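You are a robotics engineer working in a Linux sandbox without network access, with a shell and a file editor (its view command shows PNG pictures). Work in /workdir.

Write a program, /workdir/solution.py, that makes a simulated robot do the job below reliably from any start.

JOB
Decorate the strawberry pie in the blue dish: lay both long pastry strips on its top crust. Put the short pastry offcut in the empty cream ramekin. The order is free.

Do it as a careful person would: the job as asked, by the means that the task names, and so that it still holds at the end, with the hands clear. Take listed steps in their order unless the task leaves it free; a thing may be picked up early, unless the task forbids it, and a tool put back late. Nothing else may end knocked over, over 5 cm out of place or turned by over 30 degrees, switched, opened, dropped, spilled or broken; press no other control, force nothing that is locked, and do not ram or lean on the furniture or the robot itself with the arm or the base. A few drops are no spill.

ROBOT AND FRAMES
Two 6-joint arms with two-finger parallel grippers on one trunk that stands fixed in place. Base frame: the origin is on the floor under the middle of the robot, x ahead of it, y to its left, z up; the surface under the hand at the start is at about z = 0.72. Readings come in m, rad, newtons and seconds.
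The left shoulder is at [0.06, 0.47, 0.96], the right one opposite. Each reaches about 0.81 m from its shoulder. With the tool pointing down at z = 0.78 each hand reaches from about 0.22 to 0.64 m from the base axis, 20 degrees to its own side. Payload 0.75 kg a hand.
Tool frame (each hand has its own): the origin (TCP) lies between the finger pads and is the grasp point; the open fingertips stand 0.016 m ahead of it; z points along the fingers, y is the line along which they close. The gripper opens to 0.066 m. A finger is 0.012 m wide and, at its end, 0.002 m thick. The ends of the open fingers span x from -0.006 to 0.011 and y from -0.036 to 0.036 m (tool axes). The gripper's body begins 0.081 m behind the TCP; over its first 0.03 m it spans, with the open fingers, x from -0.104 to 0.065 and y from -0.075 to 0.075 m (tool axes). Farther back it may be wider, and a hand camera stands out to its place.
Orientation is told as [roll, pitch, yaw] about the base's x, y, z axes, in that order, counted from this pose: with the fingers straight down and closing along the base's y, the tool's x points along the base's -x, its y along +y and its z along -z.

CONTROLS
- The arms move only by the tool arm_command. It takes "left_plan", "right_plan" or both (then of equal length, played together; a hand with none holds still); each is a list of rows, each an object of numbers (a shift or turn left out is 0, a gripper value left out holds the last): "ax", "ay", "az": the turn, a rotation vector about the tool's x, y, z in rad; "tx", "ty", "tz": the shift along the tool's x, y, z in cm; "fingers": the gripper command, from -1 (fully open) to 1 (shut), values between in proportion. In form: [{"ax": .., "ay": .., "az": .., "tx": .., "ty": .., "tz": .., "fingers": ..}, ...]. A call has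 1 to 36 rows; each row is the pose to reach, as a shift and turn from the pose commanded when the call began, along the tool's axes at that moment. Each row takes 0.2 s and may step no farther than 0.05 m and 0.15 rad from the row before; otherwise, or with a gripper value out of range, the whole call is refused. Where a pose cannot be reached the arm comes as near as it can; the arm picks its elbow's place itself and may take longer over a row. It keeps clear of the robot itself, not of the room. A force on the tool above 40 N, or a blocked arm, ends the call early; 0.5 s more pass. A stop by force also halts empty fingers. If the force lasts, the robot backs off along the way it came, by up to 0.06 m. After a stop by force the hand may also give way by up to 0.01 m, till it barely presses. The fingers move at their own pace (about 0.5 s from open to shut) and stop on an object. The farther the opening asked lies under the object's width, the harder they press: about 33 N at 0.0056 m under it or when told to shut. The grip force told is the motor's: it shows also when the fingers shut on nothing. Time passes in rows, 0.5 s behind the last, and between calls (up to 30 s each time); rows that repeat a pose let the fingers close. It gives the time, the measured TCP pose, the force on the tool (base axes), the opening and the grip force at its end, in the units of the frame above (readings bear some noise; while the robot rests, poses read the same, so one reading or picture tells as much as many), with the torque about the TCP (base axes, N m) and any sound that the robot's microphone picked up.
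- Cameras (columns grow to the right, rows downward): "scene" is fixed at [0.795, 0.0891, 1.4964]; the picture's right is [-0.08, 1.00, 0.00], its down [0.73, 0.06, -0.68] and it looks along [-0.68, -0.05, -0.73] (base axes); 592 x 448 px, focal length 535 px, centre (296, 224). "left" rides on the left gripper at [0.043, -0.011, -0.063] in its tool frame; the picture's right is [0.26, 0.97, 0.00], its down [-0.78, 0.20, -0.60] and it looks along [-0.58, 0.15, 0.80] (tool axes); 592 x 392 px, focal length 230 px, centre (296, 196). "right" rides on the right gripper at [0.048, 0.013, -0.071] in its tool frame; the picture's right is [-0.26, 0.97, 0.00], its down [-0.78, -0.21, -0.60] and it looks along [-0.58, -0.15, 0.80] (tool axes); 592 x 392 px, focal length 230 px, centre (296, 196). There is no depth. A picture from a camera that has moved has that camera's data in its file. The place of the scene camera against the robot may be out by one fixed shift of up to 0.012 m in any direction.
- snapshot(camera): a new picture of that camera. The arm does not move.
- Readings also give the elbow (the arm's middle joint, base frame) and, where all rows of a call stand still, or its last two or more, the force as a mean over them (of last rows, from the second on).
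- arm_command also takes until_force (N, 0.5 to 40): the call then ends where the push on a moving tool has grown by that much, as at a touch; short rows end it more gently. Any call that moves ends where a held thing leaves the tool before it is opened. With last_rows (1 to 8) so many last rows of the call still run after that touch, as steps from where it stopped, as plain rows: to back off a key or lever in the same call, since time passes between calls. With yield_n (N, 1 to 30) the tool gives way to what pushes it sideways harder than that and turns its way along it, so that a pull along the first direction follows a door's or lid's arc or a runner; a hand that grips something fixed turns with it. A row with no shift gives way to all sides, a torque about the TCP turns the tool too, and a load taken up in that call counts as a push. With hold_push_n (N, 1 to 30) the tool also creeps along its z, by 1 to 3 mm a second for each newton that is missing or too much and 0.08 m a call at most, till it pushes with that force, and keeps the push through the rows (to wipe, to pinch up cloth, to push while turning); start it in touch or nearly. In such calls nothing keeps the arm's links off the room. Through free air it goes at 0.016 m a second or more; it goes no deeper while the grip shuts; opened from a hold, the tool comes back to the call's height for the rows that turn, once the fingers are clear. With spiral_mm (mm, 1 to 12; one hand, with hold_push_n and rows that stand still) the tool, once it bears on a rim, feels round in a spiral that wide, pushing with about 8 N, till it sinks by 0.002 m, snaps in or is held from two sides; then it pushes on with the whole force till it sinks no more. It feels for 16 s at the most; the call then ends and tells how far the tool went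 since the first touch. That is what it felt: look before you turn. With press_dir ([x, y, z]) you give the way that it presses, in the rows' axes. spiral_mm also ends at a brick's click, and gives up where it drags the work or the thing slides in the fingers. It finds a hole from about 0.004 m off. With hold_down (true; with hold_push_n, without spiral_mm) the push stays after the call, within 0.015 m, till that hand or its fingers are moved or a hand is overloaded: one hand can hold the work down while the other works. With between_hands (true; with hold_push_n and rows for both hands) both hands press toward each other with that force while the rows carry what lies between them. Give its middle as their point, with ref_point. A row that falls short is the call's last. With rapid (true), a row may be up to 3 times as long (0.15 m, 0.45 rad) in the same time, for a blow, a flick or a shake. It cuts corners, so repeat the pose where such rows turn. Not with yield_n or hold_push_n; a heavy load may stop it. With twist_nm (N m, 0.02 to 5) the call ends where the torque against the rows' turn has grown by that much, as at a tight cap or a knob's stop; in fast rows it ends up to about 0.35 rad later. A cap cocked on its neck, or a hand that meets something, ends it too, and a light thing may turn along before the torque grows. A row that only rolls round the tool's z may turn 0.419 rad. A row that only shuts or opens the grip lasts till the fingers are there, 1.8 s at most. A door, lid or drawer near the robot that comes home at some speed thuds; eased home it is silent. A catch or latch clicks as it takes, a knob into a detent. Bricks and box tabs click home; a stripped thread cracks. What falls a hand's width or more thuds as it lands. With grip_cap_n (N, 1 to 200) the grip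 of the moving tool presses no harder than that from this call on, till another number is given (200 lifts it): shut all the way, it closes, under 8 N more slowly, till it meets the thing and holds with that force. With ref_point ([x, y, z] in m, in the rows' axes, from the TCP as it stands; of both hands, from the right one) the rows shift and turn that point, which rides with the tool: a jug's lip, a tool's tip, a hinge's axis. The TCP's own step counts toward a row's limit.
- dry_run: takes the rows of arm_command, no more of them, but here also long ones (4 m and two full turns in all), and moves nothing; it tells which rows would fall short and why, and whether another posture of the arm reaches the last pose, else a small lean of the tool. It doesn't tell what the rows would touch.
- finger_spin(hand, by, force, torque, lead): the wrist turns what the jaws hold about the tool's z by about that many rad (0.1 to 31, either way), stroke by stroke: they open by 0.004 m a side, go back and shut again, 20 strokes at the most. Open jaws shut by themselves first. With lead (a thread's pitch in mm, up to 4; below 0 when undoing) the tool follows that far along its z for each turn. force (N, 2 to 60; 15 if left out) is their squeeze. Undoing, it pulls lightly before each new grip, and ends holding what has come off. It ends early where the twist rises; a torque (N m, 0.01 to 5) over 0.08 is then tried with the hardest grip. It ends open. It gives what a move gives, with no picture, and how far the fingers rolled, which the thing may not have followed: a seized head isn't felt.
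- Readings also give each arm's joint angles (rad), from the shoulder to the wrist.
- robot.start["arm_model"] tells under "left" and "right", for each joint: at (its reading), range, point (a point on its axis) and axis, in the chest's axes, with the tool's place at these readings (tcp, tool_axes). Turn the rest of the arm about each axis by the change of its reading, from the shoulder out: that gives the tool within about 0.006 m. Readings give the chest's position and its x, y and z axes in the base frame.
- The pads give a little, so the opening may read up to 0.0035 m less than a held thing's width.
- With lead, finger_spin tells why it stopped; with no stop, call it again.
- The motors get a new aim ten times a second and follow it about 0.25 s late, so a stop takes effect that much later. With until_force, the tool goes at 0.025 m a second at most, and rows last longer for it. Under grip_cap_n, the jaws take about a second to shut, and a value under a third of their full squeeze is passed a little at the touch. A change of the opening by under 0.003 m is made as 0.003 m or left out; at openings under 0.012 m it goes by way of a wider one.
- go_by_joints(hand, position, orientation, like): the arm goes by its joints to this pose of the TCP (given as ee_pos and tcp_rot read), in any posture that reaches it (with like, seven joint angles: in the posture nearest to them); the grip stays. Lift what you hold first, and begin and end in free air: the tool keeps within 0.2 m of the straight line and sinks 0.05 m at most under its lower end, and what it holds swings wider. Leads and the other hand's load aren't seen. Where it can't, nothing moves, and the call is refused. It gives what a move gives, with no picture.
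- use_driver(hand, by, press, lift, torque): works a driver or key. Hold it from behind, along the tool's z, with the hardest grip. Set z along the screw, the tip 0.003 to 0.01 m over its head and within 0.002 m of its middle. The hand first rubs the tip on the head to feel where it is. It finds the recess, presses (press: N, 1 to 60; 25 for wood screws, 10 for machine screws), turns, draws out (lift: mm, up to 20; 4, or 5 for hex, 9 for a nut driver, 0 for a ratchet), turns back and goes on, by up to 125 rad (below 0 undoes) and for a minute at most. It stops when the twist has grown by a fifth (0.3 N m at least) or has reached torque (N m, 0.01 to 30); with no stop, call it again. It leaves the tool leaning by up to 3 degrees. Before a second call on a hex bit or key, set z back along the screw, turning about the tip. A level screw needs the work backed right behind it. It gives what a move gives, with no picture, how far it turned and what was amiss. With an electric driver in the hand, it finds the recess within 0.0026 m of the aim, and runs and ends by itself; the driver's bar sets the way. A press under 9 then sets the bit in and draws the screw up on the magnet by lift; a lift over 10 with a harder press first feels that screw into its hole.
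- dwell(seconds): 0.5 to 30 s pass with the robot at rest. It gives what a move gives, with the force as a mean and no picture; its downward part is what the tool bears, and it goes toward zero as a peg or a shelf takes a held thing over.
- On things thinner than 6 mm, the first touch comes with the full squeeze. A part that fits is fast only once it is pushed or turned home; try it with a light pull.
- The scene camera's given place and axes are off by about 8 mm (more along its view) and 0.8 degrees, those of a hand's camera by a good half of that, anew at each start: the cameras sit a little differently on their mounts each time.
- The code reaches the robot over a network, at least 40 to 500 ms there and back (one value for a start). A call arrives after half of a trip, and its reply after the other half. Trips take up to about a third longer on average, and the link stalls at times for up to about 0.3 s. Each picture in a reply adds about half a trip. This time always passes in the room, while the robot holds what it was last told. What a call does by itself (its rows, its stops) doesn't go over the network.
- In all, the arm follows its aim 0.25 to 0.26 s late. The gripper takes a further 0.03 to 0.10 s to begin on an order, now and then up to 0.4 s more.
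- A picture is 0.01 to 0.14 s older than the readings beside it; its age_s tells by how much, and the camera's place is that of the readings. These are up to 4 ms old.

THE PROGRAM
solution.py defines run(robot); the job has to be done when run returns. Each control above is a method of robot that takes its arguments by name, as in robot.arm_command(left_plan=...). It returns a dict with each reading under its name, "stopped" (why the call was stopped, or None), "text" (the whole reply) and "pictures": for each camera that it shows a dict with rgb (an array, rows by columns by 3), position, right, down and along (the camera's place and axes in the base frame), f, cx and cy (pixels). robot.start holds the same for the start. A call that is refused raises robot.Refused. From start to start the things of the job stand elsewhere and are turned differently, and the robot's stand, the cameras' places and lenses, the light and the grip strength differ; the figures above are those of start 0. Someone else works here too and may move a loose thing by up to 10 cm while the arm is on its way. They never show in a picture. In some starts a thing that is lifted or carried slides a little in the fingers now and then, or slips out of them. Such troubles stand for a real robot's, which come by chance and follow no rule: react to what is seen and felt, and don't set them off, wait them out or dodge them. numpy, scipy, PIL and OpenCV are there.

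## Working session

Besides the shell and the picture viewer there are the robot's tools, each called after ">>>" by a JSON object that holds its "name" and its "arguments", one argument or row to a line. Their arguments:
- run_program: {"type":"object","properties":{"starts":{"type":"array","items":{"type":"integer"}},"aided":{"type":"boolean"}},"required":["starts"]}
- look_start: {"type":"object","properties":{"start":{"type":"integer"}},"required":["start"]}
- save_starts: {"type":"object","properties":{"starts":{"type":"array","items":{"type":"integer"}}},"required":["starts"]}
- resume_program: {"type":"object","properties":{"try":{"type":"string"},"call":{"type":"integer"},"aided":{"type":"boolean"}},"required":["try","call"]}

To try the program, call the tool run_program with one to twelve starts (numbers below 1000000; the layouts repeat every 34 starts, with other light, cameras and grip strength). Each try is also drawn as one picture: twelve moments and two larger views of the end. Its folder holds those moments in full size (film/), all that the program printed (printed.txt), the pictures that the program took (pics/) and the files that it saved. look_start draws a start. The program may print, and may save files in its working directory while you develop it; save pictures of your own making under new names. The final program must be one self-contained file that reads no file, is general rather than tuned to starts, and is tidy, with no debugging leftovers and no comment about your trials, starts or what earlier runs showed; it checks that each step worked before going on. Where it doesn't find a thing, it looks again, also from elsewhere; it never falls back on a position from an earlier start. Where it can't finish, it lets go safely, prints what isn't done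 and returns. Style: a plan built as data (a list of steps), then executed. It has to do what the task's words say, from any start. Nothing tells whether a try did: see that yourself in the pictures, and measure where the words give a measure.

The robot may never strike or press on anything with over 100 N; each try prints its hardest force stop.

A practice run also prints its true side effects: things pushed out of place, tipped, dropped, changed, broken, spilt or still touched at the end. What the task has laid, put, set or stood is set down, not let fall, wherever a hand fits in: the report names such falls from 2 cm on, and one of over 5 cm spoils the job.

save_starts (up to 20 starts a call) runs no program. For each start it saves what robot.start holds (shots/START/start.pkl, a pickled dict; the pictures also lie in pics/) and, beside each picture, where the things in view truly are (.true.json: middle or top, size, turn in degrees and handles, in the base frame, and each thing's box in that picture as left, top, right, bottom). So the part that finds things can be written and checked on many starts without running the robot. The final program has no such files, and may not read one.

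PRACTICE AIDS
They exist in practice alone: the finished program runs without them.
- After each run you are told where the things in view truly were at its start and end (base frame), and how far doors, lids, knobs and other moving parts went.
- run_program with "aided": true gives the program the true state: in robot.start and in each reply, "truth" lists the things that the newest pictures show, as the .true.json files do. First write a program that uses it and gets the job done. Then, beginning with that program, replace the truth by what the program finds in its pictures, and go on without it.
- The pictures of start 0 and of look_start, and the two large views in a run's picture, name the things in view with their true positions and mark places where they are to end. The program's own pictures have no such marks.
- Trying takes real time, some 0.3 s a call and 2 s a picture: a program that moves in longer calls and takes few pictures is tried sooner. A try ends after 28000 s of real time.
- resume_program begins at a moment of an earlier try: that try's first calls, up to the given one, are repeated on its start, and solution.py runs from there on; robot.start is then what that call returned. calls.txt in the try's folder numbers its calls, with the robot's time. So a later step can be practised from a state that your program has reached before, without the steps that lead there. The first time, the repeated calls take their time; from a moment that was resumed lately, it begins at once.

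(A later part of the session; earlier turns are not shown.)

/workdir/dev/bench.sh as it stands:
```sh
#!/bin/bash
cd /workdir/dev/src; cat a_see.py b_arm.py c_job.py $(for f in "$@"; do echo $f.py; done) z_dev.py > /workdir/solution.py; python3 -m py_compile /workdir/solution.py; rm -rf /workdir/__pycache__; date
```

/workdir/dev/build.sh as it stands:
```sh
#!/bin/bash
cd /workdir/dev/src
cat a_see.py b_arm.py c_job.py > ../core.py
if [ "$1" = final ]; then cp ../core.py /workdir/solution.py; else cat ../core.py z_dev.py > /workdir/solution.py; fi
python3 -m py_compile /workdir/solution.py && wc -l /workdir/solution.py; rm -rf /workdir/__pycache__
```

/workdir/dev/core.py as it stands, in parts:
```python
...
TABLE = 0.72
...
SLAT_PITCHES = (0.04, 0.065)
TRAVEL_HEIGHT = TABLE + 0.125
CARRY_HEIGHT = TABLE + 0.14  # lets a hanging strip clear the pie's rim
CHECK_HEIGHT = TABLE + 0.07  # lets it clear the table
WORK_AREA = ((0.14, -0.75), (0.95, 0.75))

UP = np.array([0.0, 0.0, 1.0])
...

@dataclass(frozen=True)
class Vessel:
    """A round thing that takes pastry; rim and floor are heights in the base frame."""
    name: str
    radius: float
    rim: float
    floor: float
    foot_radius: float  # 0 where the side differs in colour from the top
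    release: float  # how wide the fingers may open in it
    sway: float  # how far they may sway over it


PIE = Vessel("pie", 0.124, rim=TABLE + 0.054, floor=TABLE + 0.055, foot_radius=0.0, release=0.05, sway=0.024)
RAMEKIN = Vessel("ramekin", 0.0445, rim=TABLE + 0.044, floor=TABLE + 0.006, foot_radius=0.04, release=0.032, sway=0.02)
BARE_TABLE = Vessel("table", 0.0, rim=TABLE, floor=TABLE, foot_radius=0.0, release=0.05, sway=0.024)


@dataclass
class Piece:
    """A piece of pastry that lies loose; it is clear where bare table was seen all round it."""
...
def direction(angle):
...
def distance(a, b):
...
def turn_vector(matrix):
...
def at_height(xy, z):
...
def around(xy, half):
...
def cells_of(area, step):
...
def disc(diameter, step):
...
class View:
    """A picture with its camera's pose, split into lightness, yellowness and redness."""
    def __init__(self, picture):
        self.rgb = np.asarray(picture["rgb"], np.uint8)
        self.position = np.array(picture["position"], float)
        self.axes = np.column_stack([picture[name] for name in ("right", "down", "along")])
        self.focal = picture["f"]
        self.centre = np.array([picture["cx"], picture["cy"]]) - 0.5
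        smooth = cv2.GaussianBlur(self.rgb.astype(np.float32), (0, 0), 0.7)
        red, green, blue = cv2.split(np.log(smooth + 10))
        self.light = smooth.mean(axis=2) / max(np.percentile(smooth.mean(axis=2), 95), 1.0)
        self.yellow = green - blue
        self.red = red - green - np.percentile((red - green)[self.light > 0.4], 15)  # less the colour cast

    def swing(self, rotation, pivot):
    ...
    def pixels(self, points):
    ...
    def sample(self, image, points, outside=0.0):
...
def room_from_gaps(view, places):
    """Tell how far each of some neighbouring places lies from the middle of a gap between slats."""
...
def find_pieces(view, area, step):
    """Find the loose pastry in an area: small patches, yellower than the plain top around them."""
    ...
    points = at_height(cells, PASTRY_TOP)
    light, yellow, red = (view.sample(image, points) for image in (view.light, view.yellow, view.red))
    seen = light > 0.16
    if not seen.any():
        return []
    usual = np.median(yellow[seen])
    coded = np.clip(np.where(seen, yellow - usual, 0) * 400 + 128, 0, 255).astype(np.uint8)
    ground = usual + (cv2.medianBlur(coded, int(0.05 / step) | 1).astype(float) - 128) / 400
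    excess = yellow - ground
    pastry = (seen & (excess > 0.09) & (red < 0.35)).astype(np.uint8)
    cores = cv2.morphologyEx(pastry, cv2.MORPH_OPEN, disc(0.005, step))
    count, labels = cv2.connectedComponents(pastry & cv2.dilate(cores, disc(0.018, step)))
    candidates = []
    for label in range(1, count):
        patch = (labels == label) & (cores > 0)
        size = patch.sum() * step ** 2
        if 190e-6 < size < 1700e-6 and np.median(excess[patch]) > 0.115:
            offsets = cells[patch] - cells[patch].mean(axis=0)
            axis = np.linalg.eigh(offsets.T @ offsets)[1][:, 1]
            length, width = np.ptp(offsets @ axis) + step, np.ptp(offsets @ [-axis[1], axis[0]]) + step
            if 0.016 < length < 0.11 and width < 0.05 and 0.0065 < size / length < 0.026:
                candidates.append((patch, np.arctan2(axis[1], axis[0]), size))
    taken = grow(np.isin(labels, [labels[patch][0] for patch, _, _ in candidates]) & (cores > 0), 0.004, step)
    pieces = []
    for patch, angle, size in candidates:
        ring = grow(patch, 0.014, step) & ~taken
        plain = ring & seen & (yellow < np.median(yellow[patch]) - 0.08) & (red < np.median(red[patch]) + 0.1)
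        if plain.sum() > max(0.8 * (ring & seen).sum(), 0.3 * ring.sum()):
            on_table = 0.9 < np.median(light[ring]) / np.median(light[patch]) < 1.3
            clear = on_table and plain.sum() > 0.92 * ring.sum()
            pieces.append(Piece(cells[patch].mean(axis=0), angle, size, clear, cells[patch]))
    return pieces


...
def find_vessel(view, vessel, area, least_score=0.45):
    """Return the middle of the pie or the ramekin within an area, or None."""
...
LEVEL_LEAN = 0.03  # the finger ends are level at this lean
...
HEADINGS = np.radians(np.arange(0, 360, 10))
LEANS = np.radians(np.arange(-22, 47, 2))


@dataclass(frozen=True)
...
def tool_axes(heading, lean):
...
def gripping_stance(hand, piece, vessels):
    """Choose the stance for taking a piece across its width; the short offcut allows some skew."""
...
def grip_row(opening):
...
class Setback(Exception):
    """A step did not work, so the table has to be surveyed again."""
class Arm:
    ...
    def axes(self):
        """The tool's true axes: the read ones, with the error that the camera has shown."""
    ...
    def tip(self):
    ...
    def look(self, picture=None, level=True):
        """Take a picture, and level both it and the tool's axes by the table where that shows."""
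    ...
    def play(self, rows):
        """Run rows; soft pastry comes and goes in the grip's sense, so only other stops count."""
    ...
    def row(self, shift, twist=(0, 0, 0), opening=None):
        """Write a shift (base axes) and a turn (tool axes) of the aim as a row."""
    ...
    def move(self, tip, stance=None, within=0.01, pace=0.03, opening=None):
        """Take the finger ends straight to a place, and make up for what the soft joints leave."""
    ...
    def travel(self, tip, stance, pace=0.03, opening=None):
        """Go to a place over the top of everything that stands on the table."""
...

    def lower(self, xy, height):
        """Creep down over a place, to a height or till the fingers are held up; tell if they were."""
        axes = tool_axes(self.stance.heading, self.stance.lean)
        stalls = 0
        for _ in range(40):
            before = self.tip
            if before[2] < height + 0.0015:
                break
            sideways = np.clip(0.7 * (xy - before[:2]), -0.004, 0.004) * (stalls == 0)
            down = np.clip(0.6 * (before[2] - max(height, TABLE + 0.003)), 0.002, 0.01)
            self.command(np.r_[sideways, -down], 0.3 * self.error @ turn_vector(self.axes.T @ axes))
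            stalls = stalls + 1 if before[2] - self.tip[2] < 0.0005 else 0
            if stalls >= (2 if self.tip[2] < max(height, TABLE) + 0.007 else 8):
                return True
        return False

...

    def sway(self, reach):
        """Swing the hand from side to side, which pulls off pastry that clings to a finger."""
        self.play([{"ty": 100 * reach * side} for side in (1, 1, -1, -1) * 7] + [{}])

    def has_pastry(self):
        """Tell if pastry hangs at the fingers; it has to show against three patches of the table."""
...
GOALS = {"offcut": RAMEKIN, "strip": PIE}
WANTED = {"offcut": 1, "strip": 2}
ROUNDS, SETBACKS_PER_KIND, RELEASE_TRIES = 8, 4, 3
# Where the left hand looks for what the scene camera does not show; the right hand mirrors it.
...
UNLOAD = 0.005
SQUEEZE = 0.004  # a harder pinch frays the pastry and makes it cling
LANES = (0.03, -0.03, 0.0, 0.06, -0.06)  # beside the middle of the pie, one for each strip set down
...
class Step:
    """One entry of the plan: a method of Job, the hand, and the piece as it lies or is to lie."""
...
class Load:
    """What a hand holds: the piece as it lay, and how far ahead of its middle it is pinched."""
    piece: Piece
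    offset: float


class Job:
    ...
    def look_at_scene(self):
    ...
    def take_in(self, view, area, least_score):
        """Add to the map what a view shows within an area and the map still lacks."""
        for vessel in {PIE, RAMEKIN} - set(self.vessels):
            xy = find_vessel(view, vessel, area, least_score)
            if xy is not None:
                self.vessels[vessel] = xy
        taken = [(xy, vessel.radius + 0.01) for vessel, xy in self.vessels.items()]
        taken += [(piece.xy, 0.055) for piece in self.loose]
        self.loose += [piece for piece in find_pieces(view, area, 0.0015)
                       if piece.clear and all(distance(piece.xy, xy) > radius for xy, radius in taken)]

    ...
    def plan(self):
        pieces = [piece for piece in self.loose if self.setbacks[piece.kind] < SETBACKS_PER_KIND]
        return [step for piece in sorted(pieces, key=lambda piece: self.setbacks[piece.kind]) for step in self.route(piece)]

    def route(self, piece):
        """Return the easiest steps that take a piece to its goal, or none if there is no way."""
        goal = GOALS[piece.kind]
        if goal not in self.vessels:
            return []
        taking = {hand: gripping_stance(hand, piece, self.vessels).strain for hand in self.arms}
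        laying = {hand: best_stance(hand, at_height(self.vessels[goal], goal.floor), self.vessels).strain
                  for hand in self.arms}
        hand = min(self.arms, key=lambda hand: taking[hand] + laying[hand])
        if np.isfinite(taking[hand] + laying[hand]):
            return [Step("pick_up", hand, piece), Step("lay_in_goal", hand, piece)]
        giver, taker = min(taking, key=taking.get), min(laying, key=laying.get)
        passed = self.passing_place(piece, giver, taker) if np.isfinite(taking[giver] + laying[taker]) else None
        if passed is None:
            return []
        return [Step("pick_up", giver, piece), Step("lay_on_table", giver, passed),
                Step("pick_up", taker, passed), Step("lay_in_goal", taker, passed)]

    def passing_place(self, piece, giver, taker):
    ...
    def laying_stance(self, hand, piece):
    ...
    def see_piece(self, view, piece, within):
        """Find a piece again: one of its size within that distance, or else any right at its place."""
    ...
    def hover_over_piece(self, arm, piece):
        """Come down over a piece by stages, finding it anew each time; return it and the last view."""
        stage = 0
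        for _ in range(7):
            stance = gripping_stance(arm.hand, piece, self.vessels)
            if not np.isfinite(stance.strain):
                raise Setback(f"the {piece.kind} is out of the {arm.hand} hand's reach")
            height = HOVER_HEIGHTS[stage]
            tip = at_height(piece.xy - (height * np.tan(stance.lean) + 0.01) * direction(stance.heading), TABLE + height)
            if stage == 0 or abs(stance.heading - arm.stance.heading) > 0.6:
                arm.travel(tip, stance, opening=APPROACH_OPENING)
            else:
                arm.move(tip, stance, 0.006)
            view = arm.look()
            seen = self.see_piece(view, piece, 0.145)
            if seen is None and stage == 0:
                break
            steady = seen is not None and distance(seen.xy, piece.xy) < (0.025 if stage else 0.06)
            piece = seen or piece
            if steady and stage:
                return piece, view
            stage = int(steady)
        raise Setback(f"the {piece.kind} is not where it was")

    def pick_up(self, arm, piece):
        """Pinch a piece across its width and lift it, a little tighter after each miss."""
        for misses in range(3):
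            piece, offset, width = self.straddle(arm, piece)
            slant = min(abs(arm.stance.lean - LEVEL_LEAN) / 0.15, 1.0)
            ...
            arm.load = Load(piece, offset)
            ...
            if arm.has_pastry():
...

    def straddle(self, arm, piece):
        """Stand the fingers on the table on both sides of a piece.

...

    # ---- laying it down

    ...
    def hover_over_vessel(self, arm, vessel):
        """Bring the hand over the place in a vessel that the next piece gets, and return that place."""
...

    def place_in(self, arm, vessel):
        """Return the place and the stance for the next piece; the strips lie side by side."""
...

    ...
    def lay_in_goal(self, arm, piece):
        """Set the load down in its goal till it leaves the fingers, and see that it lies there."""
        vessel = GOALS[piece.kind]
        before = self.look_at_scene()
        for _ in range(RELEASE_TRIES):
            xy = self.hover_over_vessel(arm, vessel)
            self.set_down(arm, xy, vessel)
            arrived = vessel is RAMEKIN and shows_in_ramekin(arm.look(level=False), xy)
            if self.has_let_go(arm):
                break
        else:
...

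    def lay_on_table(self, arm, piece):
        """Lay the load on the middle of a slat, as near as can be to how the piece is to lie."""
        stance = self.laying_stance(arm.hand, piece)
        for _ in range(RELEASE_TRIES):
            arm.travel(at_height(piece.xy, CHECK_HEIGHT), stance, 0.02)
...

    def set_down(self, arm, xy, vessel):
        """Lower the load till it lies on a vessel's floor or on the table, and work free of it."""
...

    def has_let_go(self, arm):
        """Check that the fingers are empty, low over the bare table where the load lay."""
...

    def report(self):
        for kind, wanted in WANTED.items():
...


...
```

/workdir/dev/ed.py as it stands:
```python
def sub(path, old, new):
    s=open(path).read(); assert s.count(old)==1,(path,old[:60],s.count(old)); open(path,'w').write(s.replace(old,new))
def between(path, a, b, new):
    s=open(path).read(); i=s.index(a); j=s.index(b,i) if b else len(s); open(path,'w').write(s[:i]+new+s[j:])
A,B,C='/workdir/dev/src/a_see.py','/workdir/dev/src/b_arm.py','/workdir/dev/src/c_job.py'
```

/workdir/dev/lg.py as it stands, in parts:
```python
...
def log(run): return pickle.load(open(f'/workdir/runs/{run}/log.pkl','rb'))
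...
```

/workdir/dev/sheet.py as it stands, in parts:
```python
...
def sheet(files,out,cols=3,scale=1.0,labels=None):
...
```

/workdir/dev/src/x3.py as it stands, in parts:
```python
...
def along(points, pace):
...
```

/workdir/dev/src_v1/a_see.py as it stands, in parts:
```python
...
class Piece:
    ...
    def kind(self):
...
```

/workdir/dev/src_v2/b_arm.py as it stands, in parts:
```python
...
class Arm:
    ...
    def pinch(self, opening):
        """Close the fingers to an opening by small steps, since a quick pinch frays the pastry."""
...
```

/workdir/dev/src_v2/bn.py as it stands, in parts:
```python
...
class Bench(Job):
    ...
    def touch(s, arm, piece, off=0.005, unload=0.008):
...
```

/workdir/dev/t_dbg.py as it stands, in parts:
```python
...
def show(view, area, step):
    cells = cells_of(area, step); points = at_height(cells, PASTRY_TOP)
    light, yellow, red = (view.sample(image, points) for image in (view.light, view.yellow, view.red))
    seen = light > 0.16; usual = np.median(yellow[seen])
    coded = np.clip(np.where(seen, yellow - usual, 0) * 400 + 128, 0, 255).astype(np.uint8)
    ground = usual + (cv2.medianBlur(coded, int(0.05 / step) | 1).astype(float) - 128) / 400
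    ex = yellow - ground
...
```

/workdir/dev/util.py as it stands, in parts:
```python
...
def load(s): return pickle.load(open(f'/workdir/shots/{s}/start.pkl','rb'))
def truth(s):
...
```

View /workdir/dev/view/a.png

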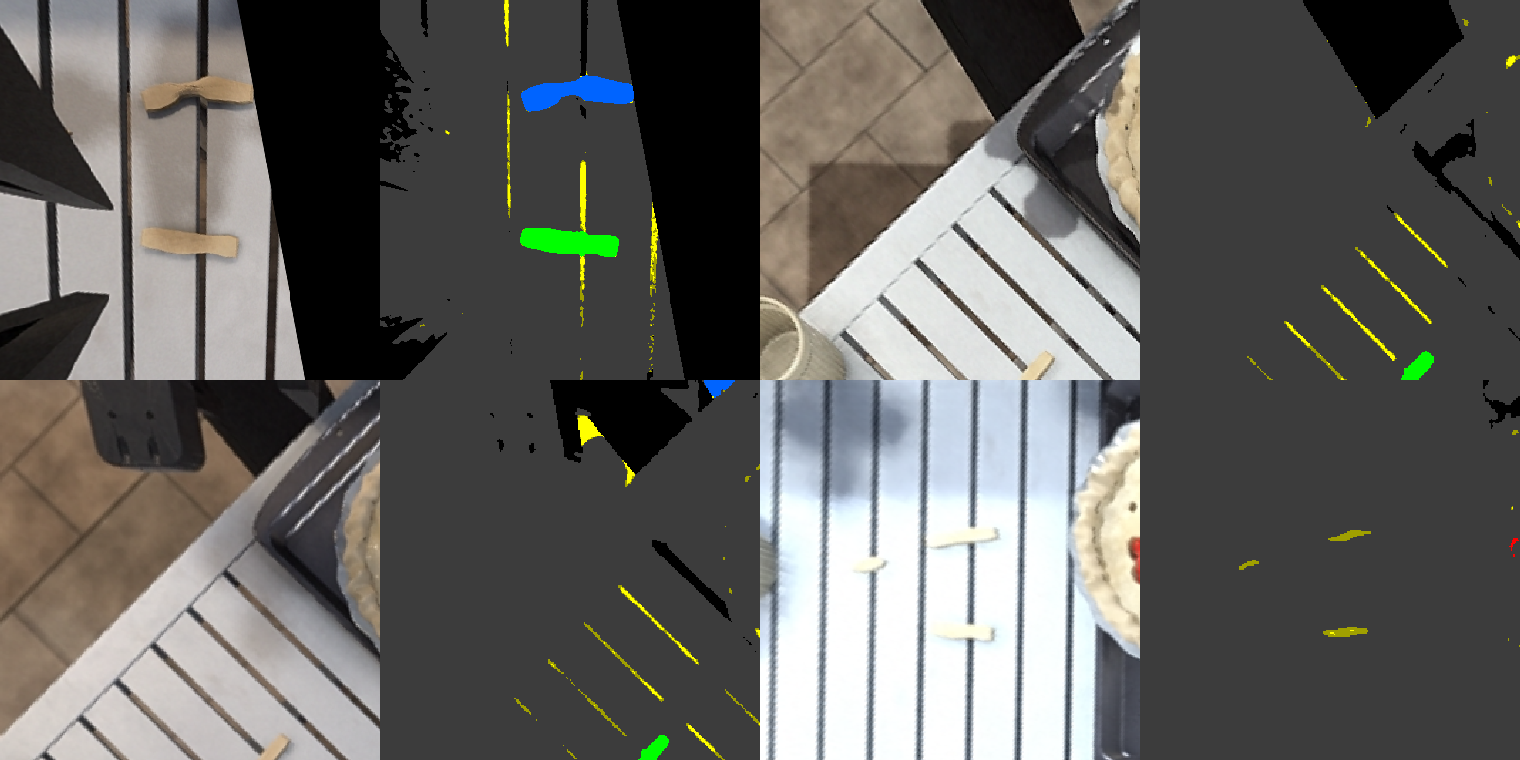

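```bash
cd /workdir && cp -r dev/src dev/src_v3 && python3 - <<'E'
import sys; sys.path.insert(0,'dev')
from ed import *
sub(A,'''        self.yellow = green - blue
''','''        self.glare = np.interp(smooth.mean(axis=2), (200, 235), (0.0, 1.0))
        self.yellow = green - blue
''')
sub(A,'''    excess = yellow - ground
''','''    excess = (yellow - ground) * (1 + 0.8 * view.sample(view.glare, points))  # glare bleaches the colours
''')
sub(A,"cv2.MORPH_OPEN, disc(0.005, step))","cv2.MORPH_OPEN, disc(0.0059, step))")
sub(A,"(yellow < np.median(yellow[patch]) - 0.08)","(excess < np.median(excess[patch]) - 0.08)")
E
dev/build.sh >/dev/null; python3 - <<'E'
import sys; sys.path.insert(0,'dev')
from lg import *
from core import *
L=log('035_start43')
v=View(L[22][2]['pictures']['left'])
for c in ([0.44,0.03],[0.4419,0.0251],[0.45,0.02]): print([(p.xy,round(p.area*1e6),p.clear) for p in find_pieces(v,around(c,0.205),0.0007)])
print(disc(0.0059,0.0007).shape,disc(0.005,0.0007).shape,disc(0.0059,0.0015).shape)
E
python3 dev/t_plan.py see
```

```text
[(array([0.3278, 0.0351]), 1307, np.False_), (array([0.4381, 0.0293]), 1157, np.True_)]
[(array([0.3277, 0.035 ]), 1306, np.False_), (array([0.4381, 0.0293]), 1155, np.True_)]
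[(array([0.3277, 0.0349]), 1311, np.False_), (array([0.4381, 0.0295]), 1160, np.True_)]
(9, 9) (7, 7) (3, 3)
22 True 3 ['offcut[0.348 0.027]', 'strip[0.318 0.129]']
25 True 4 ['offcut[0.409 0.037]', 'strip[0.48  0.141]']
26 True 6 
27 True 4 ['offcut[ 0.347 -0.076]', 'strip[0.418 0.026]', 'strip[0.315 0.023]']
109 True 4 
114 True 3 ['offcut[ 0.362 -0.1  ]', 'strip[ 0.43  -0.003]', 'strip[ 0.331 -0.004]']
119 False 1 
149 False 1 
94
```

>>> {"name": "save_starts", "arguments": {
  "starts": [46,40,42,44,47,51,52,60,61,62,63,64,65,66,67]
}}

```text
shots/46: start.pkl, pics/000_scene.true.json, pics/000_right.true.json, pics/000_left.true.json
shots/40: start.pkl, pics/000_scene.true.json, pics/000_right.true.json, pics/000_left.true.json
shots/42: start.pkl, pics/000_scene.true.json, pics/000_right.true.json, pics/000_left.true.json
shots/44: start.pkl, pics/000_scene.true.json, pics/000_right.true.json, pics/000_left.true.json
shots/47: start.pkl, pics/000_scene.true.json, pics/000_right.true.json, pics/000_left.true.json
shots/51: start.pkl, pics/000_scene.true.json, pics/000_right.true.json, pics/000_left.true.json
shots/52: start.pkl, pics/000_scene.true.json, pics/000_right.true.json, pics/000_left.true.json
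shots/60: start.pkl, pics/000_scene.true.json, pics/000_right.true.json, pics/000_left.true.json
shots/61: start.pkl, pics/000_scene.true.json, pics/000_right.true.json, pics/000_left.true.json
shots/62: start.pkl, pics/000_scene.true.json, pics/000_right.true.json, pics/000_left.true.json
shots/63: start.pkl, pics/000_scene.true.json, pics/000_right.true.json, pics/000_left.true.json
shots/64: start.pkl, pics/000_scene.true.json, pics/000_right.true.json, pics/000_left.true.json
shots/65: start.pkl, pics/000_scene.true.json, pics/000_right.true.json, pics/000_left.true.json
shots/66: start.pkl, pics/000_scene.true.json, pics/000_right.true.json, pics/000_left.true.json
shots/67: start.pkl, pics/000_scene.true.json, pics/000_right.true.json, pics/000_left.true.json
```

```bash
cd /workdir && python3 dev/t_plan.py see 46 40 42 44 47 51 52 60 61 62 63 64 65 66 67; cat > dev/t_extra.py <<'E'
import sys; sys.path.insert(0,'/workdir/dev')
from util import *
from core import *
from sheet import sheet
ims=[];lab=[]
for s in map(int,sys.argv[1:]):
    v=View(load(s)['pictures']['scene']); im=v.rgb[...,::-1].copy(); T=[t for t in truth(s) if t['name'] in('pastry strip','pastry offcut')]
    for p in find_pieces(v,WORK_AREA,0.0015):
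        d=min(distance(t['centre'][:2],p.xy) for t in T)
        cv2.circle(im,tuple(v.pixels(at_height(p.xy,TABLE)).round().astype(int).tolist()),14,(0,255,0) if p.clear else (0,0,255),1)
        if p.clear and d>0.045: print(s,np.round(p.xy,2),round(p.area*1e6),end='; ')
    ims.append(im); lab.append(str(s))
sheet(ims,'/workdir/dev/view/a.png',3,0.9,lab)
E
python3 dev/t_extra.py 25 26 27 109 119 149
```

```text
46 True 4 ['offcut[ 0.605 -0.497]']
42 True 3 ['offcut[ 0.315 -0.37 ]']
52 False 3 
61 False 3 
15
25 [ 0.7  -0.43] 344; 26 [ 0.46 -0.72] 335; 26 [ 0.66 -0.43] 342; 26 [ 0.67 -0.72] 376; 27 [ 0.59 -0.32] 270; 109 [ 0.6  -0.52] 396; 
```

View /workdir/dev/view/a.png

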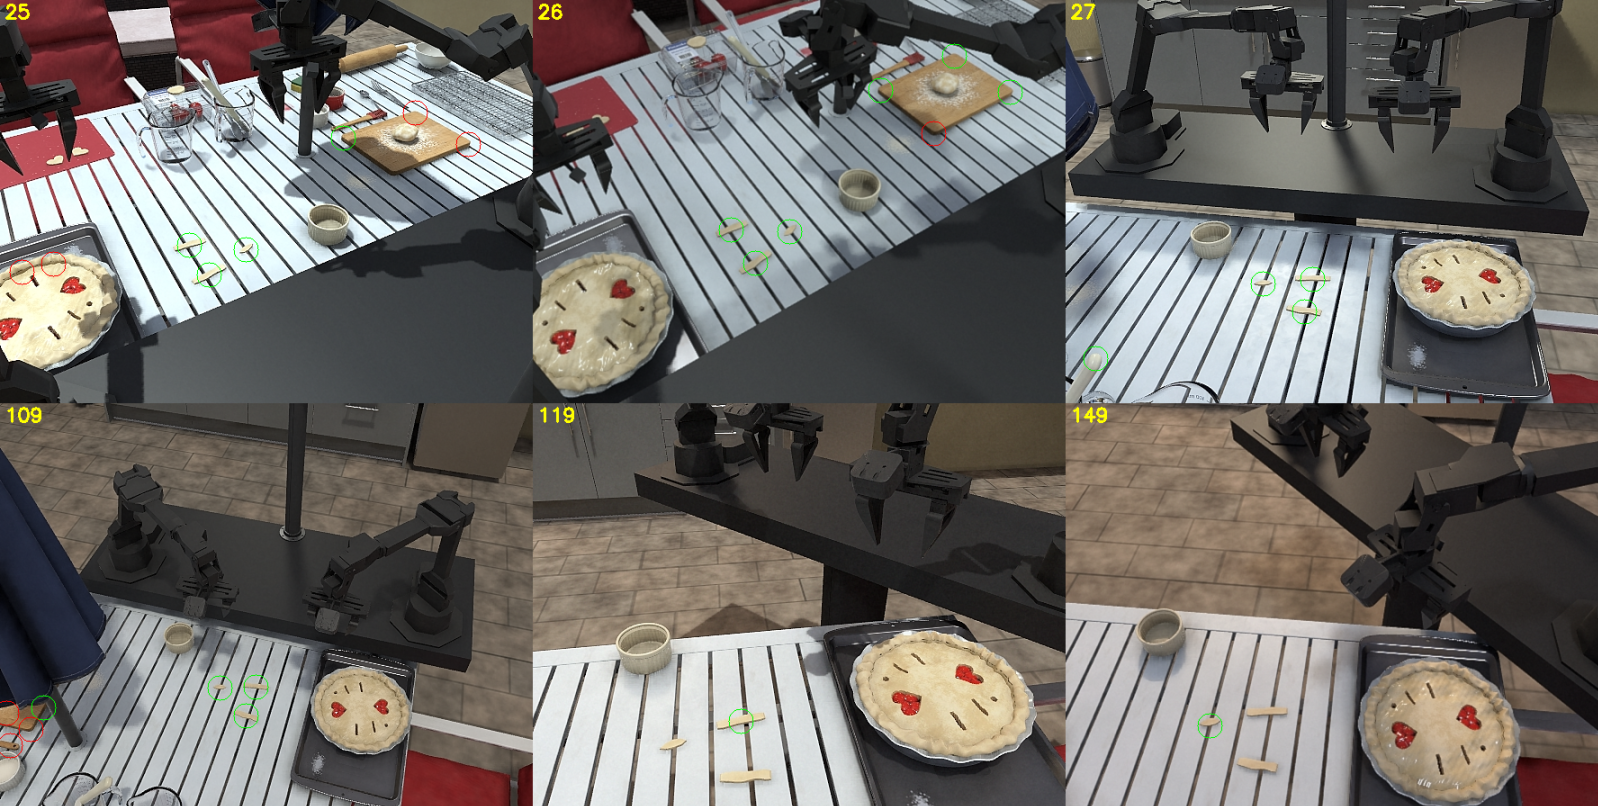

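```bash
cd /workdir && python3 - <<'E'
import sys; sys.path.insert(0,'dev')
from ed import *
sub(A,'''    light, yellow, red = (view.sample(image, points) for image in (view.light, view.yellow, view.red))
    seen = light > 0.16
    if not seen.any():''','''    light, yellow, red = (view.sample(image, points) for image in (view.light, view.yellow, view.red))
    bleach = 1 / (1 + 0.8 * view.sample(view.glare, points))
    seen = light > 0.16
    if not seen.any():''')
sub(A,'''    excess = (yellow - ground) * (1 + 0.8 * view.sample(view.glare, points))  # glare bleaches the colours
''','''    excess = (yellow - ground) / bleach
''')
sub(A,"(excess < np.median(excess[patch]) - 0.08)","(yellow < np.median((yellow - 0.08 * bleach)[patch]))")
sub(A,"disc(0.0059, step)","disc(0.0065, step)")
sub(C,"find_pieces(view, area, 0.0015)","find_pieces(view, area, 0.001)")
sub('dev/t_extra.py',"0.0015","0.001")
sub('dev/t_plan.py',">0.03]",">0.045]")
E
dev/build.sh >/dev/null; time python3 dev/t_plan.py see; python3 dev/t_extra.py 42 46 52 61 119 149
```

```text
52 False 3 
61 False 3 
62 False 2 
109
real	2m39.219s
user	2m55.647s
sys	0m13.470s
```

View /workdir/dev/view/a.png

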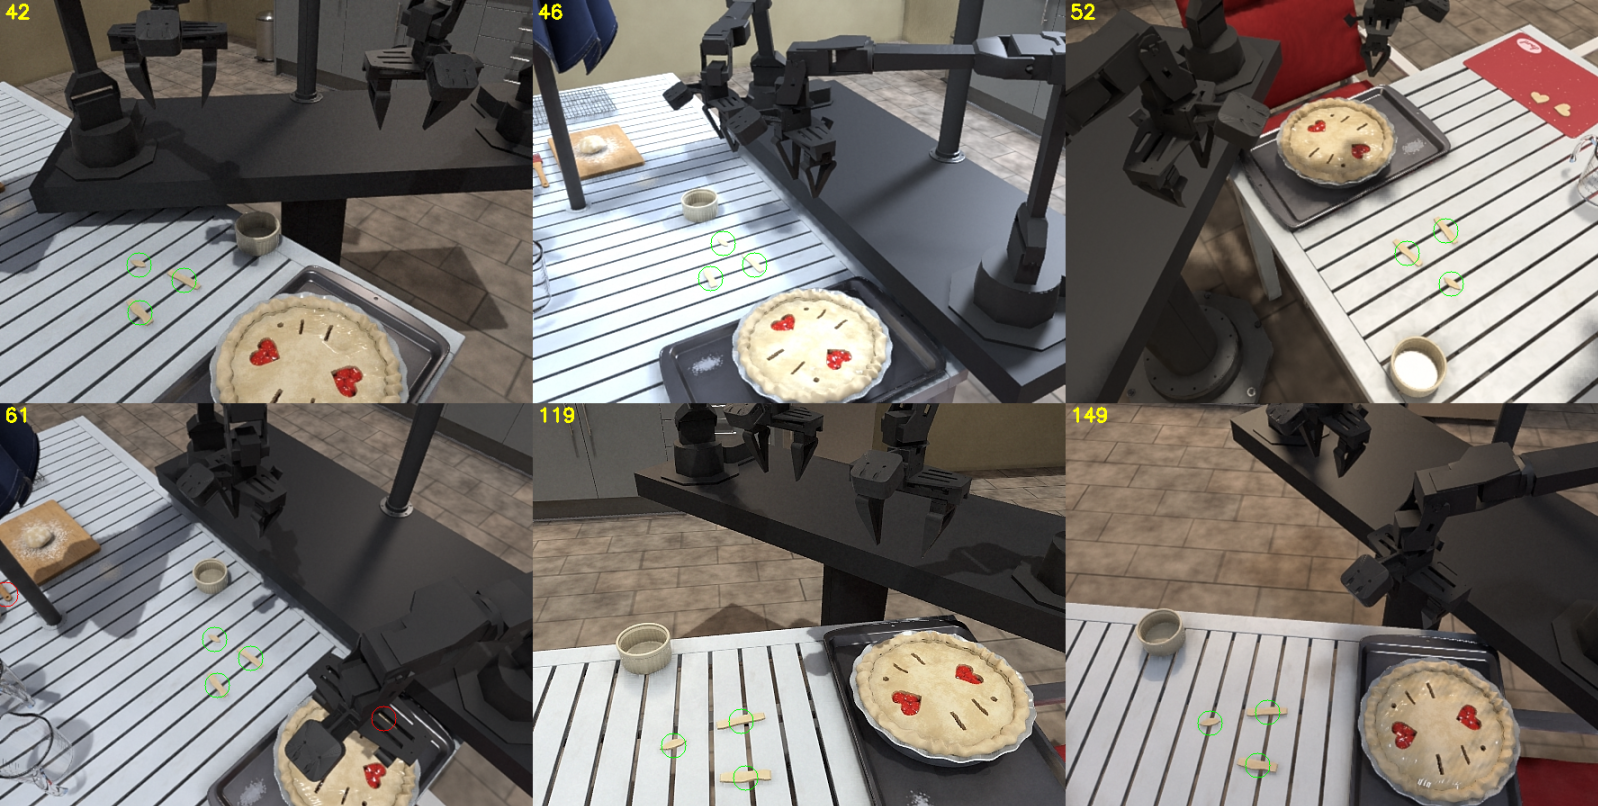

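```bash
cd /workdir && python3 - <<'E'
import sys; sys.path.insert(0,'dev')
from ed import *
# ---- seeing
sub(A,'''    release: float  # how wide the fingers may open in it
    sway: float  # how far they may sway over it
''','''    hover: float  # the height at which the fingers arrive over it
    release: float  # how wide they may open in it
    sway: float  # how far they may sway over it
''')
between(A,'PIE = Vessel(','\n\n@dataclass\nclass Piece','''PIE = Vessel("pie", 0.124, rim=TABLE + 0.054, floor=TABLE + 0.055, foot_radius=0.0,
             hover=TABLE + 0.105, release=0.05, sway=0.024)
RAMEKIN = Vessel("ramekin", 0.0445, rim=TABLE + 0.044, floor=TABLE + 0.006, foot_radius=0.04,
                 hover=TABLE + 0.085, release=0.032, sway=0.02)
BARE_TABLE = Vessel("table", 0.0, rim=TABLE, floor=TABLE, foot_radius=0.0,
                    hover=TABLE + 0.07, release=0.05, sway=0.024)
''')
sub(A,'''TRAVEL_HEIGHT = TABLE + 0.125
CARRY_HEIGHT = TABLE + 0.14  # lets a hanging strip clear the pie's rim
CHECK_HEIGHT = TABLE + 0.07  # lets it clear the table
''','''TRAVEL_HEIGHT = TABLE + 0.13  # lets a hanging strip clear the pie's rim
''')
# ---- arm
sub(B,'''LEANS = np.radians(np.arange(-22, 47, 2))
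''','''LEANS = np.radians(np.arange(-22, 47, 2))
LIFT_OFF = (0.015, 0.04, 0.075, 0.11)  # row by row, gathering speed
''')
sub(B,'''    def lower(self, xy, height):''','''    def swing(self, tip, stance):
        """Lift a load and carry it to a place in one go, as pastry draws out while it hangs."""
        start, top = self.tip, TRAVEL_HEIGHT - self.tip[2]
        shift = tip - start
        twist = self.error @ turn_vector(self.axes.T @ tool_axes(stance.heading, stance.lean))
        lifts = [lift for lift in LIFT_OFF if lift < top]
        count = int(np.ceil(max(3, np.linalg.norm(shift[:2]) / 0.042, np.linalg.norm(twist) / 0.13)))
        if abs(stance.heading - self.stance.heading) < 2.4 and count < 30:
            heights = np.r_[np.full(count - 2, top), np.linspace(top, max(shift[2], top - 0.05), 3)[1:]]
            heights[0] = min(top, max(lifts, default=0.0) + 0.025)
            shares = np.arange(1, count + 1) / count
            self.play([self.row(lift * UP) for lift in lifts]
                      + [self.row(at_height(share * shift[:2], height), share * twist) for share, height in zip(shares, heights)])
            if not self.reading["stopped"]:
                self.stance = stance
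                return
        self.travel(tip, stance, pace=0.045)

    def lower(self, xy, height):''')
sub(B,'''    def sway(self, reach):''','''    def squeeze(self, opening):
        """Close on pastry, and hold still till the fingers read the same twice; they hunt at its touch."""
        self.play([grip_row(opening)])
        for _ in range(4):
            before = self.opening
            self.play([{}])
            if abs(self.opening - before) < 0.001 and abs(self.opening - opening) < 0.002:
                return

    def sway(self, reach):''')
# ---- job
sub(C,"ROUNDS, SETBACKS_PER_KIND, RELEASE_TRIES = 8, 4, 3","ROUNDS, SETBACKS_PER_PIECE, RELEASE_TRIES = 14, 4, 3")
sub(C,"SQUEEZE = 0.004  # a harder pinch frays the pastry and makes it cling","SQUEEZE = 0.25  # of the pastry's width; a harder pinch frays it and makes it cling")
sub(C,'''    """What a hand holds: the piece as it lay, and how far ahead of its middle it is pinched."""
    piece: Piece
    offset: float
''','''    """What a hand holds: the piece and the scene as they were, and how far off its middle it is pinched."""
    piece: Piece
    scene: View
    offset: float
''')
sub(C,"self.setbacks[piece.kind] < SETBACKS_PER_KIND]","self.setbacks[piece.kind] < SETBACKS_PER_PIECE * WANTED[piece.kind]]")
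sub(C,'''            return [Step("pick_up", hand, piece), Step("lay_in_goal", hand, piece)]
''','''            return [Step(action, hand, piece) for action in DELIVERY]
''')
sub(C,'''        return [Step("pick_up", giver, piece), Step("lay_on_table", giver, passed),
                Step("pick_up", taker, passed), Step("lay_in_goal", taker, passed)]
''','''        return [Step("pinch", giver, piece), Step("carry_across", giver, passed), Step("lay_on_table", giver, passed),
                *(Step(action, taker, passed) for action in DELIVERY)]
''')
sub(C,'''ROUNDS, SETBACKS_PER_PIECE''','''DELIVERY = ("pinch", "carry_to_goal", "lay_in_goal")
ROUNDS, SETBACKS_PER_PIECE''')
sub(C,'''            view = arm.look()
            seen = self.see_piece(view, piece, 0.145)
''','''            view = arm.look()
            if stage == 0 and RAMEKIN in self.vessels:
                self.see_vessel(view, RAMEKIN, least_score=0.6)  # the gripper's body has to stay clear of it
            seen = self.see_piece(view, piece, 0.145)
''')
between(C,"    def pick_up(self, arm, piece):","    def straddle(",'''    def pinch(self, arm, piece):
        """Pinch a piece across its width, a little tighter for a leaning hand and after a setback."""
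        piece, offset, width = self.straddle(arm, piece)
        slant = min(abs(arm.stance.lean - LEVEL_LEAN) / 0.15, 1.0)
        extra = 0.0015 * slant + 0.0005 * min(self.setbacks[piece.kind], 2)
        scene = self.look_at_scene()
        arm.squeeze(max(width * (1 - SQUEEZE) - extra, 0.005))
        arm.load = Load(piece, scene, offset)

''')
between(C,"    # ---- laying it down","    def place_in(",'''    # ---- carrying it

    def carry_to_goal(self, arm, piece):
        vessel = GOALS[piece.kind]
        xy, stance = self.place_in(arm, vessel)
        self.carry(arm, at_height(xy - 3 * arm.load.offset * direction(stance.heading), vessel.hover), stance)

    def carry_across(self, arm, piece):
        self.carry(arm, at_height(piece.xy, BARE_TABLE.hover), self.laying_stance(arm.hand, piece))

    def carry(self, arm, tip, stance):
        """Carry the load to a place, and see that it has come along."""
        piece = arm.load.piece
        arm.swing(tip, stance)
        left_behind = any(other.clear and distance(other.xy, piece.xy) < 0.05
                          for other in find_pieces(self.look_at_scene(), around(piece.xy, 0.11), 0.001))
        if left_behind and self.is_empty(arm):
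            raise Setback(f"the {piece.kind} did not come up")

    def is_empty(self, arm):
        """Check that the fingers are empty, low over the bare table where the load lay."""
        piece = arm.load.piece
        stance = gripping_stance(arm.hand, piece, self.vessels)
        arm.travel(at_height(piece.xy, BARE_TABLE.hover), stance, opening=0.02 if arm.opening > 0.025 else None)
        if arm.has_pastry():
            return False
        arm.load = None
        return True

    # ---- laying it down

    def see_vessel(self, view, vessel, least_score=0.45):
        """Find a vessel again near its last place; tell if it was there."""
        xy = find_vessel(view, vessel, around(self.vessels[vessel], 0.14), least_score)
        if xy is not None:
            self.vessels[vessel] = xy
        return xy is not None

    def line_up(self, arm, vessel):
        """Close in by sight on the place in a vessel that the next piece gets, and return that place."""
        for _ in range(10):
            low = arm.tip[2] < vessel.rim + 0.025
            from_hand = self.see_vessel(arm.look(level=vessel is RAMEKIN and not low), vessel)
            if not from_hand and not self.see_vessel(self.look_at_scene(), vessel) and arm.tip[2] > TRAVEL_HEIGHT - 0.015:
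                raise Setback(f"the {vessel.name} is not where it was")
            xy, stance = self.place_in(arm, vessel)
            off = distance(xy, arm.tip[:2])
            if not from_hand:
                arm.travel(at_height(xy, TRAVEL_HEIGHT), stance)
            elif off > 0.06:
                arm.travel(at_height(xy, vessel.hover), stance)
            elif vessel is PIE or low and off < 0.01:
                return xy
            else:
                arm.move(at_height(xy, vessel.rim + 0.014), stance, 0.006, 0.025)
        raise Setback(f"the {arm.hand} hand did not get over the {vessel.name}")

''')
sub(C,'''        vessel = GOALS[piece.kind]
        before = self.look_at_scene()
        for _ in range(RELEASE_TRIES):
            xy = self.hover_over_vessel(arm, vessel)''','''        vessel, before = GOALS[piece.kind], arm.load.scene
        for _ in range(RELEASE_TRIES):
            xy = self.line_up(arm, vessel)''')
sub(C,'''            if self.has_let_go(arm):
                break''','''            if self.is_empty(arm):
                break''')
between(C,'''        stance = self.laying_stance(arm.hand, piece)
        for _ in range(RELEASE_TRIES):''','    def set_down(','''        arm.load = replace(arm.load, piece=piece)
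        for _ in range(RELEASE_TRIES):
            if distance(arm.tip[:2], piece.xy) > 0.05 or arm.tip[2] < BARE_TABLE.hover - 0.02:
                arm.travel(at_height(piece.xy, BARE_TABLE.hover), self.laying_stance(arm.hand, piece))
            places = cells_of(around(piece.xy, 0.028), 0.002).reshape(-1, 2)
            xy = places[(room_from_gaps(arm.look(), places) - 0.2 * distance(places, piece.xy)).argmax()]
            self.set_down(arm, xy, BARE_TABLE)
            if self.is_empty(arm):
                return
        raise Setback(f"the {piece.kind} clings to the fingers")

''')
between(C,"    def has_let_go(self, arm):","    def report(self):","")
E
cat > dev/src/probe.py <<'E'


# ---- development probes
def _state(arm, kind=None):
    r = arm.robot.snapshot(camera=arm.hand)
    T = [t for t in r.get("truth", []) if t["name"] in ("pastry strip", "pastry offcut")]
    if not T: return "?"
    t = min(T, key=lambda t: distance(t["centre"], arm.tip)); c = np.array(t["corners"])
    d = distance(t["centre"][:2], arm.tip[:2])
    if d > 0.07: return "gone"
    return ("H" if t["top_z"] > arm.tip[2] - 0.012 else "f") + f"{distance(c[:, None], c).max()*1000:.0f}"
def _wrap(cls, name, after=None, before=None):
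    f = getattr(cls, name)
    def g(*a, **k):
        if before: before(*a)
        r = f(*a, **k)
        if after: after(r, *a)
        return r
    g.__name__ = name; setattr(cls, name, g)
_say = lambda *a: print(*a, end=" ")
_AIDED = lambda arm: "truth" in arm.robot.start
_wrap(Job, "straddle", lambda r, job, arm, p: _say(f"{p.kind[0]}{p.xy[0]*100:.0f}{arm.hand[0].upper()} l{np.degrees(arm.stance.lean):.0f} W{r[2]*1000:.1f}"))
_t = [0]
_wrap(Arm, "squeeze", lambda r, arm, w: _say(f">{w*1000:.1f} {arm.reading['time']-_t[0]:.1f}s"), lambda arm, w: _t.__setitem__(0, arm.reading["time"]))
_wrap(Arm, "has_pastry", lambda r, arm: _say("y" if r else "n"))
_wrap(Job, "set_down", before=lambda job, arm, xy, v: _say(">" + v.name[0], _state(arm) if _AIDED(arm) else ""))
_wrap(Job, "lay_in_goal", lambda r, job, arm, p: print("ok"))
_n = [0]
def _pre(arm, r):
    _n[0] += 1
    if _AIDED(arm) and _n[0] % 2: _n[1:] = [_state(arm)]; _say(_n[1])
def _post(_, arm, r):
    if _AIDED(arm) and _n[1][0] == "H": _n[1] = _state(arm); _say("~" + _n[1])
_wrap(Arm, "sway", _post, _pre)
E
grep -n "CARRY_HEIGHT\|CHECK_HEIGHT\|has_let_go\|hover_over_vessel" dev/src/[abc]_*.py; dev/bench.sh probe
```

```text
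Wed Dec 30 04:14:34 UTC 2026
```

>>> {"name": "run_program", "arguments": {
  "starts": [9,39,46,61],
  "aided": true
}}

```text
start 9: the program ran to its end; ended at 349 s after 276 calls; force stops 0; side effects: none; picture: runs/045_start9/film.png
truly, at the start (base frame, m): pastry offcut middle [0.379, -0.07, 0.722]; ramekin middle [0.275, -0.206, 0.743], turned -97.0 degrees; pastry strip middle [0.349, 0.028, 0.722]; strawberry pie middle [0.372, 0.337, 0.753]; pastry strip middle [0.449, 0.035, 0.722]; pie dish middle [0.372, 0.334, 0.751], turned 0.0 degrees; baking sheet middle [0.39, 0.33, 0.729], turned 0.0 degrees
truly, at the end (base frame, m): pastry offcut middle [0.367, 0.319, 0.779]; ramekin middle [0.275, -0.206, 0.743], turned -97.0 degrees; pastry strip middle [0.348, 0.315, 0.781]; strawberry pie middle [0.372, 0.337, 0.753]; pastry strip middle [0.402, 0.343, 0.779]; pie dish middle [0.372, 0.334, 0.751], turned 0.0 degrees; baking sheet middle [0.39, 0.33, 0.729], turned 0.0 degrees
o38R l2 W13.9 >10.4 2.1s >r H37 H33 ~H52 ~H45 n ok
s45L l2 W17.4 >13.0 2.1s >p H51 f56 n ok
s35L l2 W13.7 >10.2 2.5s n Setback: the strip did not come up.
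s41R l2 W7.3 >5.0 2.2s >t H122 f57 n Setback: the strip is not where it was.
s30L l2 W8.4 >5.2 4.4s >p H51 f58 n ok
Setback: the strip is not where it was.
s30L l2 W10.9 >7.1 2.5s >p H68 f69 n ok
calls 277 real 540

start 39: the program ran to its end; ended at 237 s after 215 calls; force stops 0; side effects: none; picture: runs/045_start39/film.png
truly, at the start (base frame, m): pastry offcut middle [0.379, -0.02, 0.722]; ramekin middle [0.329, -0.122, 0.743], turned -89.0 degrees; pastry strip middle [0.349, 0.078, 0.722]; strawberry pie middle [0.372, 0.387, 0.753]; pastry strip middle [0.449, 0.085, 0.722]; pie dish middle [0.372, 0.384, 0.751], turned 0.0 degrees; baking sheet middle [0.39, 0.38, 0.729], turned 0.0 degrees
truly, at the end (base frame, m): pastry offcut middle [0.335, -0.126, 0.732]; ramekin middle [0.329, -0.122, 0.743], turned -89.0 degrees; pastry strip middle [0.411, 0.384, 0.781]; strawberry pie middle [0.372, 0.387, 0.753]; pastry strip middle [0.348, 0.37, 0.779]; pie dish middle [0.372, 0.384, 0.751], turned 0.0 degrees; baking sheet middle [0.39, 0.38, 0.729], turned 0.0 degrees
o40R l2 W13.6 >10.2 6.4s n Setback: the offcut did not come up.
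s37L l2 W13.4 >10.0 3.4s n Setback: the strip did not come up.
o41R l2 W9.2 >6.3 1.9s >r H45 f45 n ok
s37L l2 W9.3 >6.5 1.8s >p H44 f58 n ok
s47L l2 W16.3 >11.7 1.8s >p H53 f59 n ok
calls 216 real 306

start 46: the program ran to its end; ended at 711 s after 725 calls; force stops 0; side effects: none; picture: runs/045_start46/film.png
truly, at the start (base frame, m): pastry offcut middle [0.379, -0.07, 0.722]; ramekin middle [0.381, -0.213, 0.743], turned 15.0 degrees; pastry strip middle [0.349, 0.028, 0.722]; strawberry pie middle [0.372, 0.337, 0.753]; pastry strip middle [0.449, 0.035, 0.722]; pie dish middle [0.372, 0.334, 0.751], turned 0.0 degrees; baking sheet middle [0.39, 0.33, 0.729], turned 0.0 degrees
truly, at the end (base frame, m): ramekin middle [0.307, -0.21, 0.743], turned 15.0 degrees; pastry strip middle [0.405, 0.344, 0.78]; strawberry pie middle [0.372, 0.337, 0.753]; pastry strip middle [0.435, -0.02, 0.734]; pie dish middle [0.372, 0.334, 0.751], turned 0.0 degrees; baking sheet middle [0.39, 0.33, 0.729], turned 0.0 degrees; spatula middle [0.803, -0.234, 0.827], turned -164.0 degrees; glass measuring jug middle [0.807, -0.247, 0.779], turned -58.0 degrees; glass measuring jug middle [0.8, -0.05, 0.779], turned -90.0 degrees; mixing spoon middle [0.85, -0.242, 0.821], turned 115.0 degrees
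o38R l2 W14.4 >10.8 2.4s >r gone gone n Setback: the offcut does not show at the ramekin.
s35L l2 W13.2 >9.9 1.8s >p H40 f54 n ok
s45L l2 W16.4 >12.3 1.6s n Setback: the strip did not come up.
o36R l2 W8.5 >5.8 4.1s >r H45 f46 n ok
s45L l2 W12.2 >8.6 6.5s n Setback: the strip did not come up.
s44L l2 W7.0 >5.0 3.0s >p H67 H77 ~H67 ~H61 y >p H54 H46 ~H44 ~H43 y >p H40 H44 ~H43 ~H43 y Setback: the strip clings to the fingers.
>t H42 H41 ~H42 ~H40 Setback: the left hand did not get to [ 0.46 -0.    0.85].
>t H41 H41 ~H41 ~H41 Setback: the left hand did not get to [ 0.46 -0.01  0.85].
>t H40 H40 ~H41 ~H41 y >t H40 H41 ~H41 ~H41 y >t H40 H42 ~H41 ~H41 Setback: the left hand did not get to [ 0.46 -0.    0.85].
>t H40 H40 ~H40 ~H40 Setback: the left hand did not get to [ 0.46 -0.    0.85].
>t H39 H40 ~H40 ~H40 Setback: the left hand did not get to [ 0.46 -0.    0.85].
>t H39 H40 ~H40 ~H40 Setback: the left hand did not get to [0.46 0.   0.85].
>t H40 H40 ~H40 ~H40 y >t H39 H40 ~H39 ~H40 Setback: the left hand did not get to [ 0.46 -0.    0.85].
>t H40 H40 ~H40 ~H39 y >t H40 H43 ~H43 ~H43 Setback: the left hand did not get to [0.46 0.   0.85].
>t H43 H42 ~H42 ~H43 y >t H43 f44 y >t f44 H44 ~H45 ~f45 n Not done: 1 of 2 strip(s) not placed at the pie.
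calls 726 real 1462

start 61: the program ran to its end; ended at 168 s after 143 calls; force stops 0; side effects: none; picture: runs/045_start61/film.png
truly, at the start (base frame, m): pastry offcut middle [0.379, -0.07, 0.722]; ramekin middle [0.274, -0.216, 0.743], turned -7.0 degrees; pastry strip middle [0.349, 0.028, 0.722]; strawberry pie middle [0.372, 0.337, 0.753]; pastry strip middle [0.449, 0.035, 0.722]; pie dish middle [0.372, 0.334, 0.751], turned 0.0 degrees; baking sheet middle [0.39, 0.33, 0.729], turned 0.0 degrees
truly, at the end (base frame, m): pastry offcut middle [0.272, -0.219, 0.73]; ramekin middle [0.274, -0.217, 0.743], turned -8.0 degrees; pastry strip middle [0.35, 0.321, 0.78]; strawberry pie middle [0.372, 0.337, 0.753]; pastry strip middle [0.403, 0.343, 0.779]; pie dish middle [0.372, 0.334, 0.751], turned 0.0 degrees; baking sheet middle [0.39, 0.33, 0.729], turned 0.0 degrees
o37R l2 W15.1 >11.3 1.8s >r H33 f36 n ok
s44L l2 W16.9 >12.6 1.7s >p H51 f60 n ok
s34L l2 W13.5 >10.1 1.8s >p H42 f58 n ok
calls 144 real 243
```

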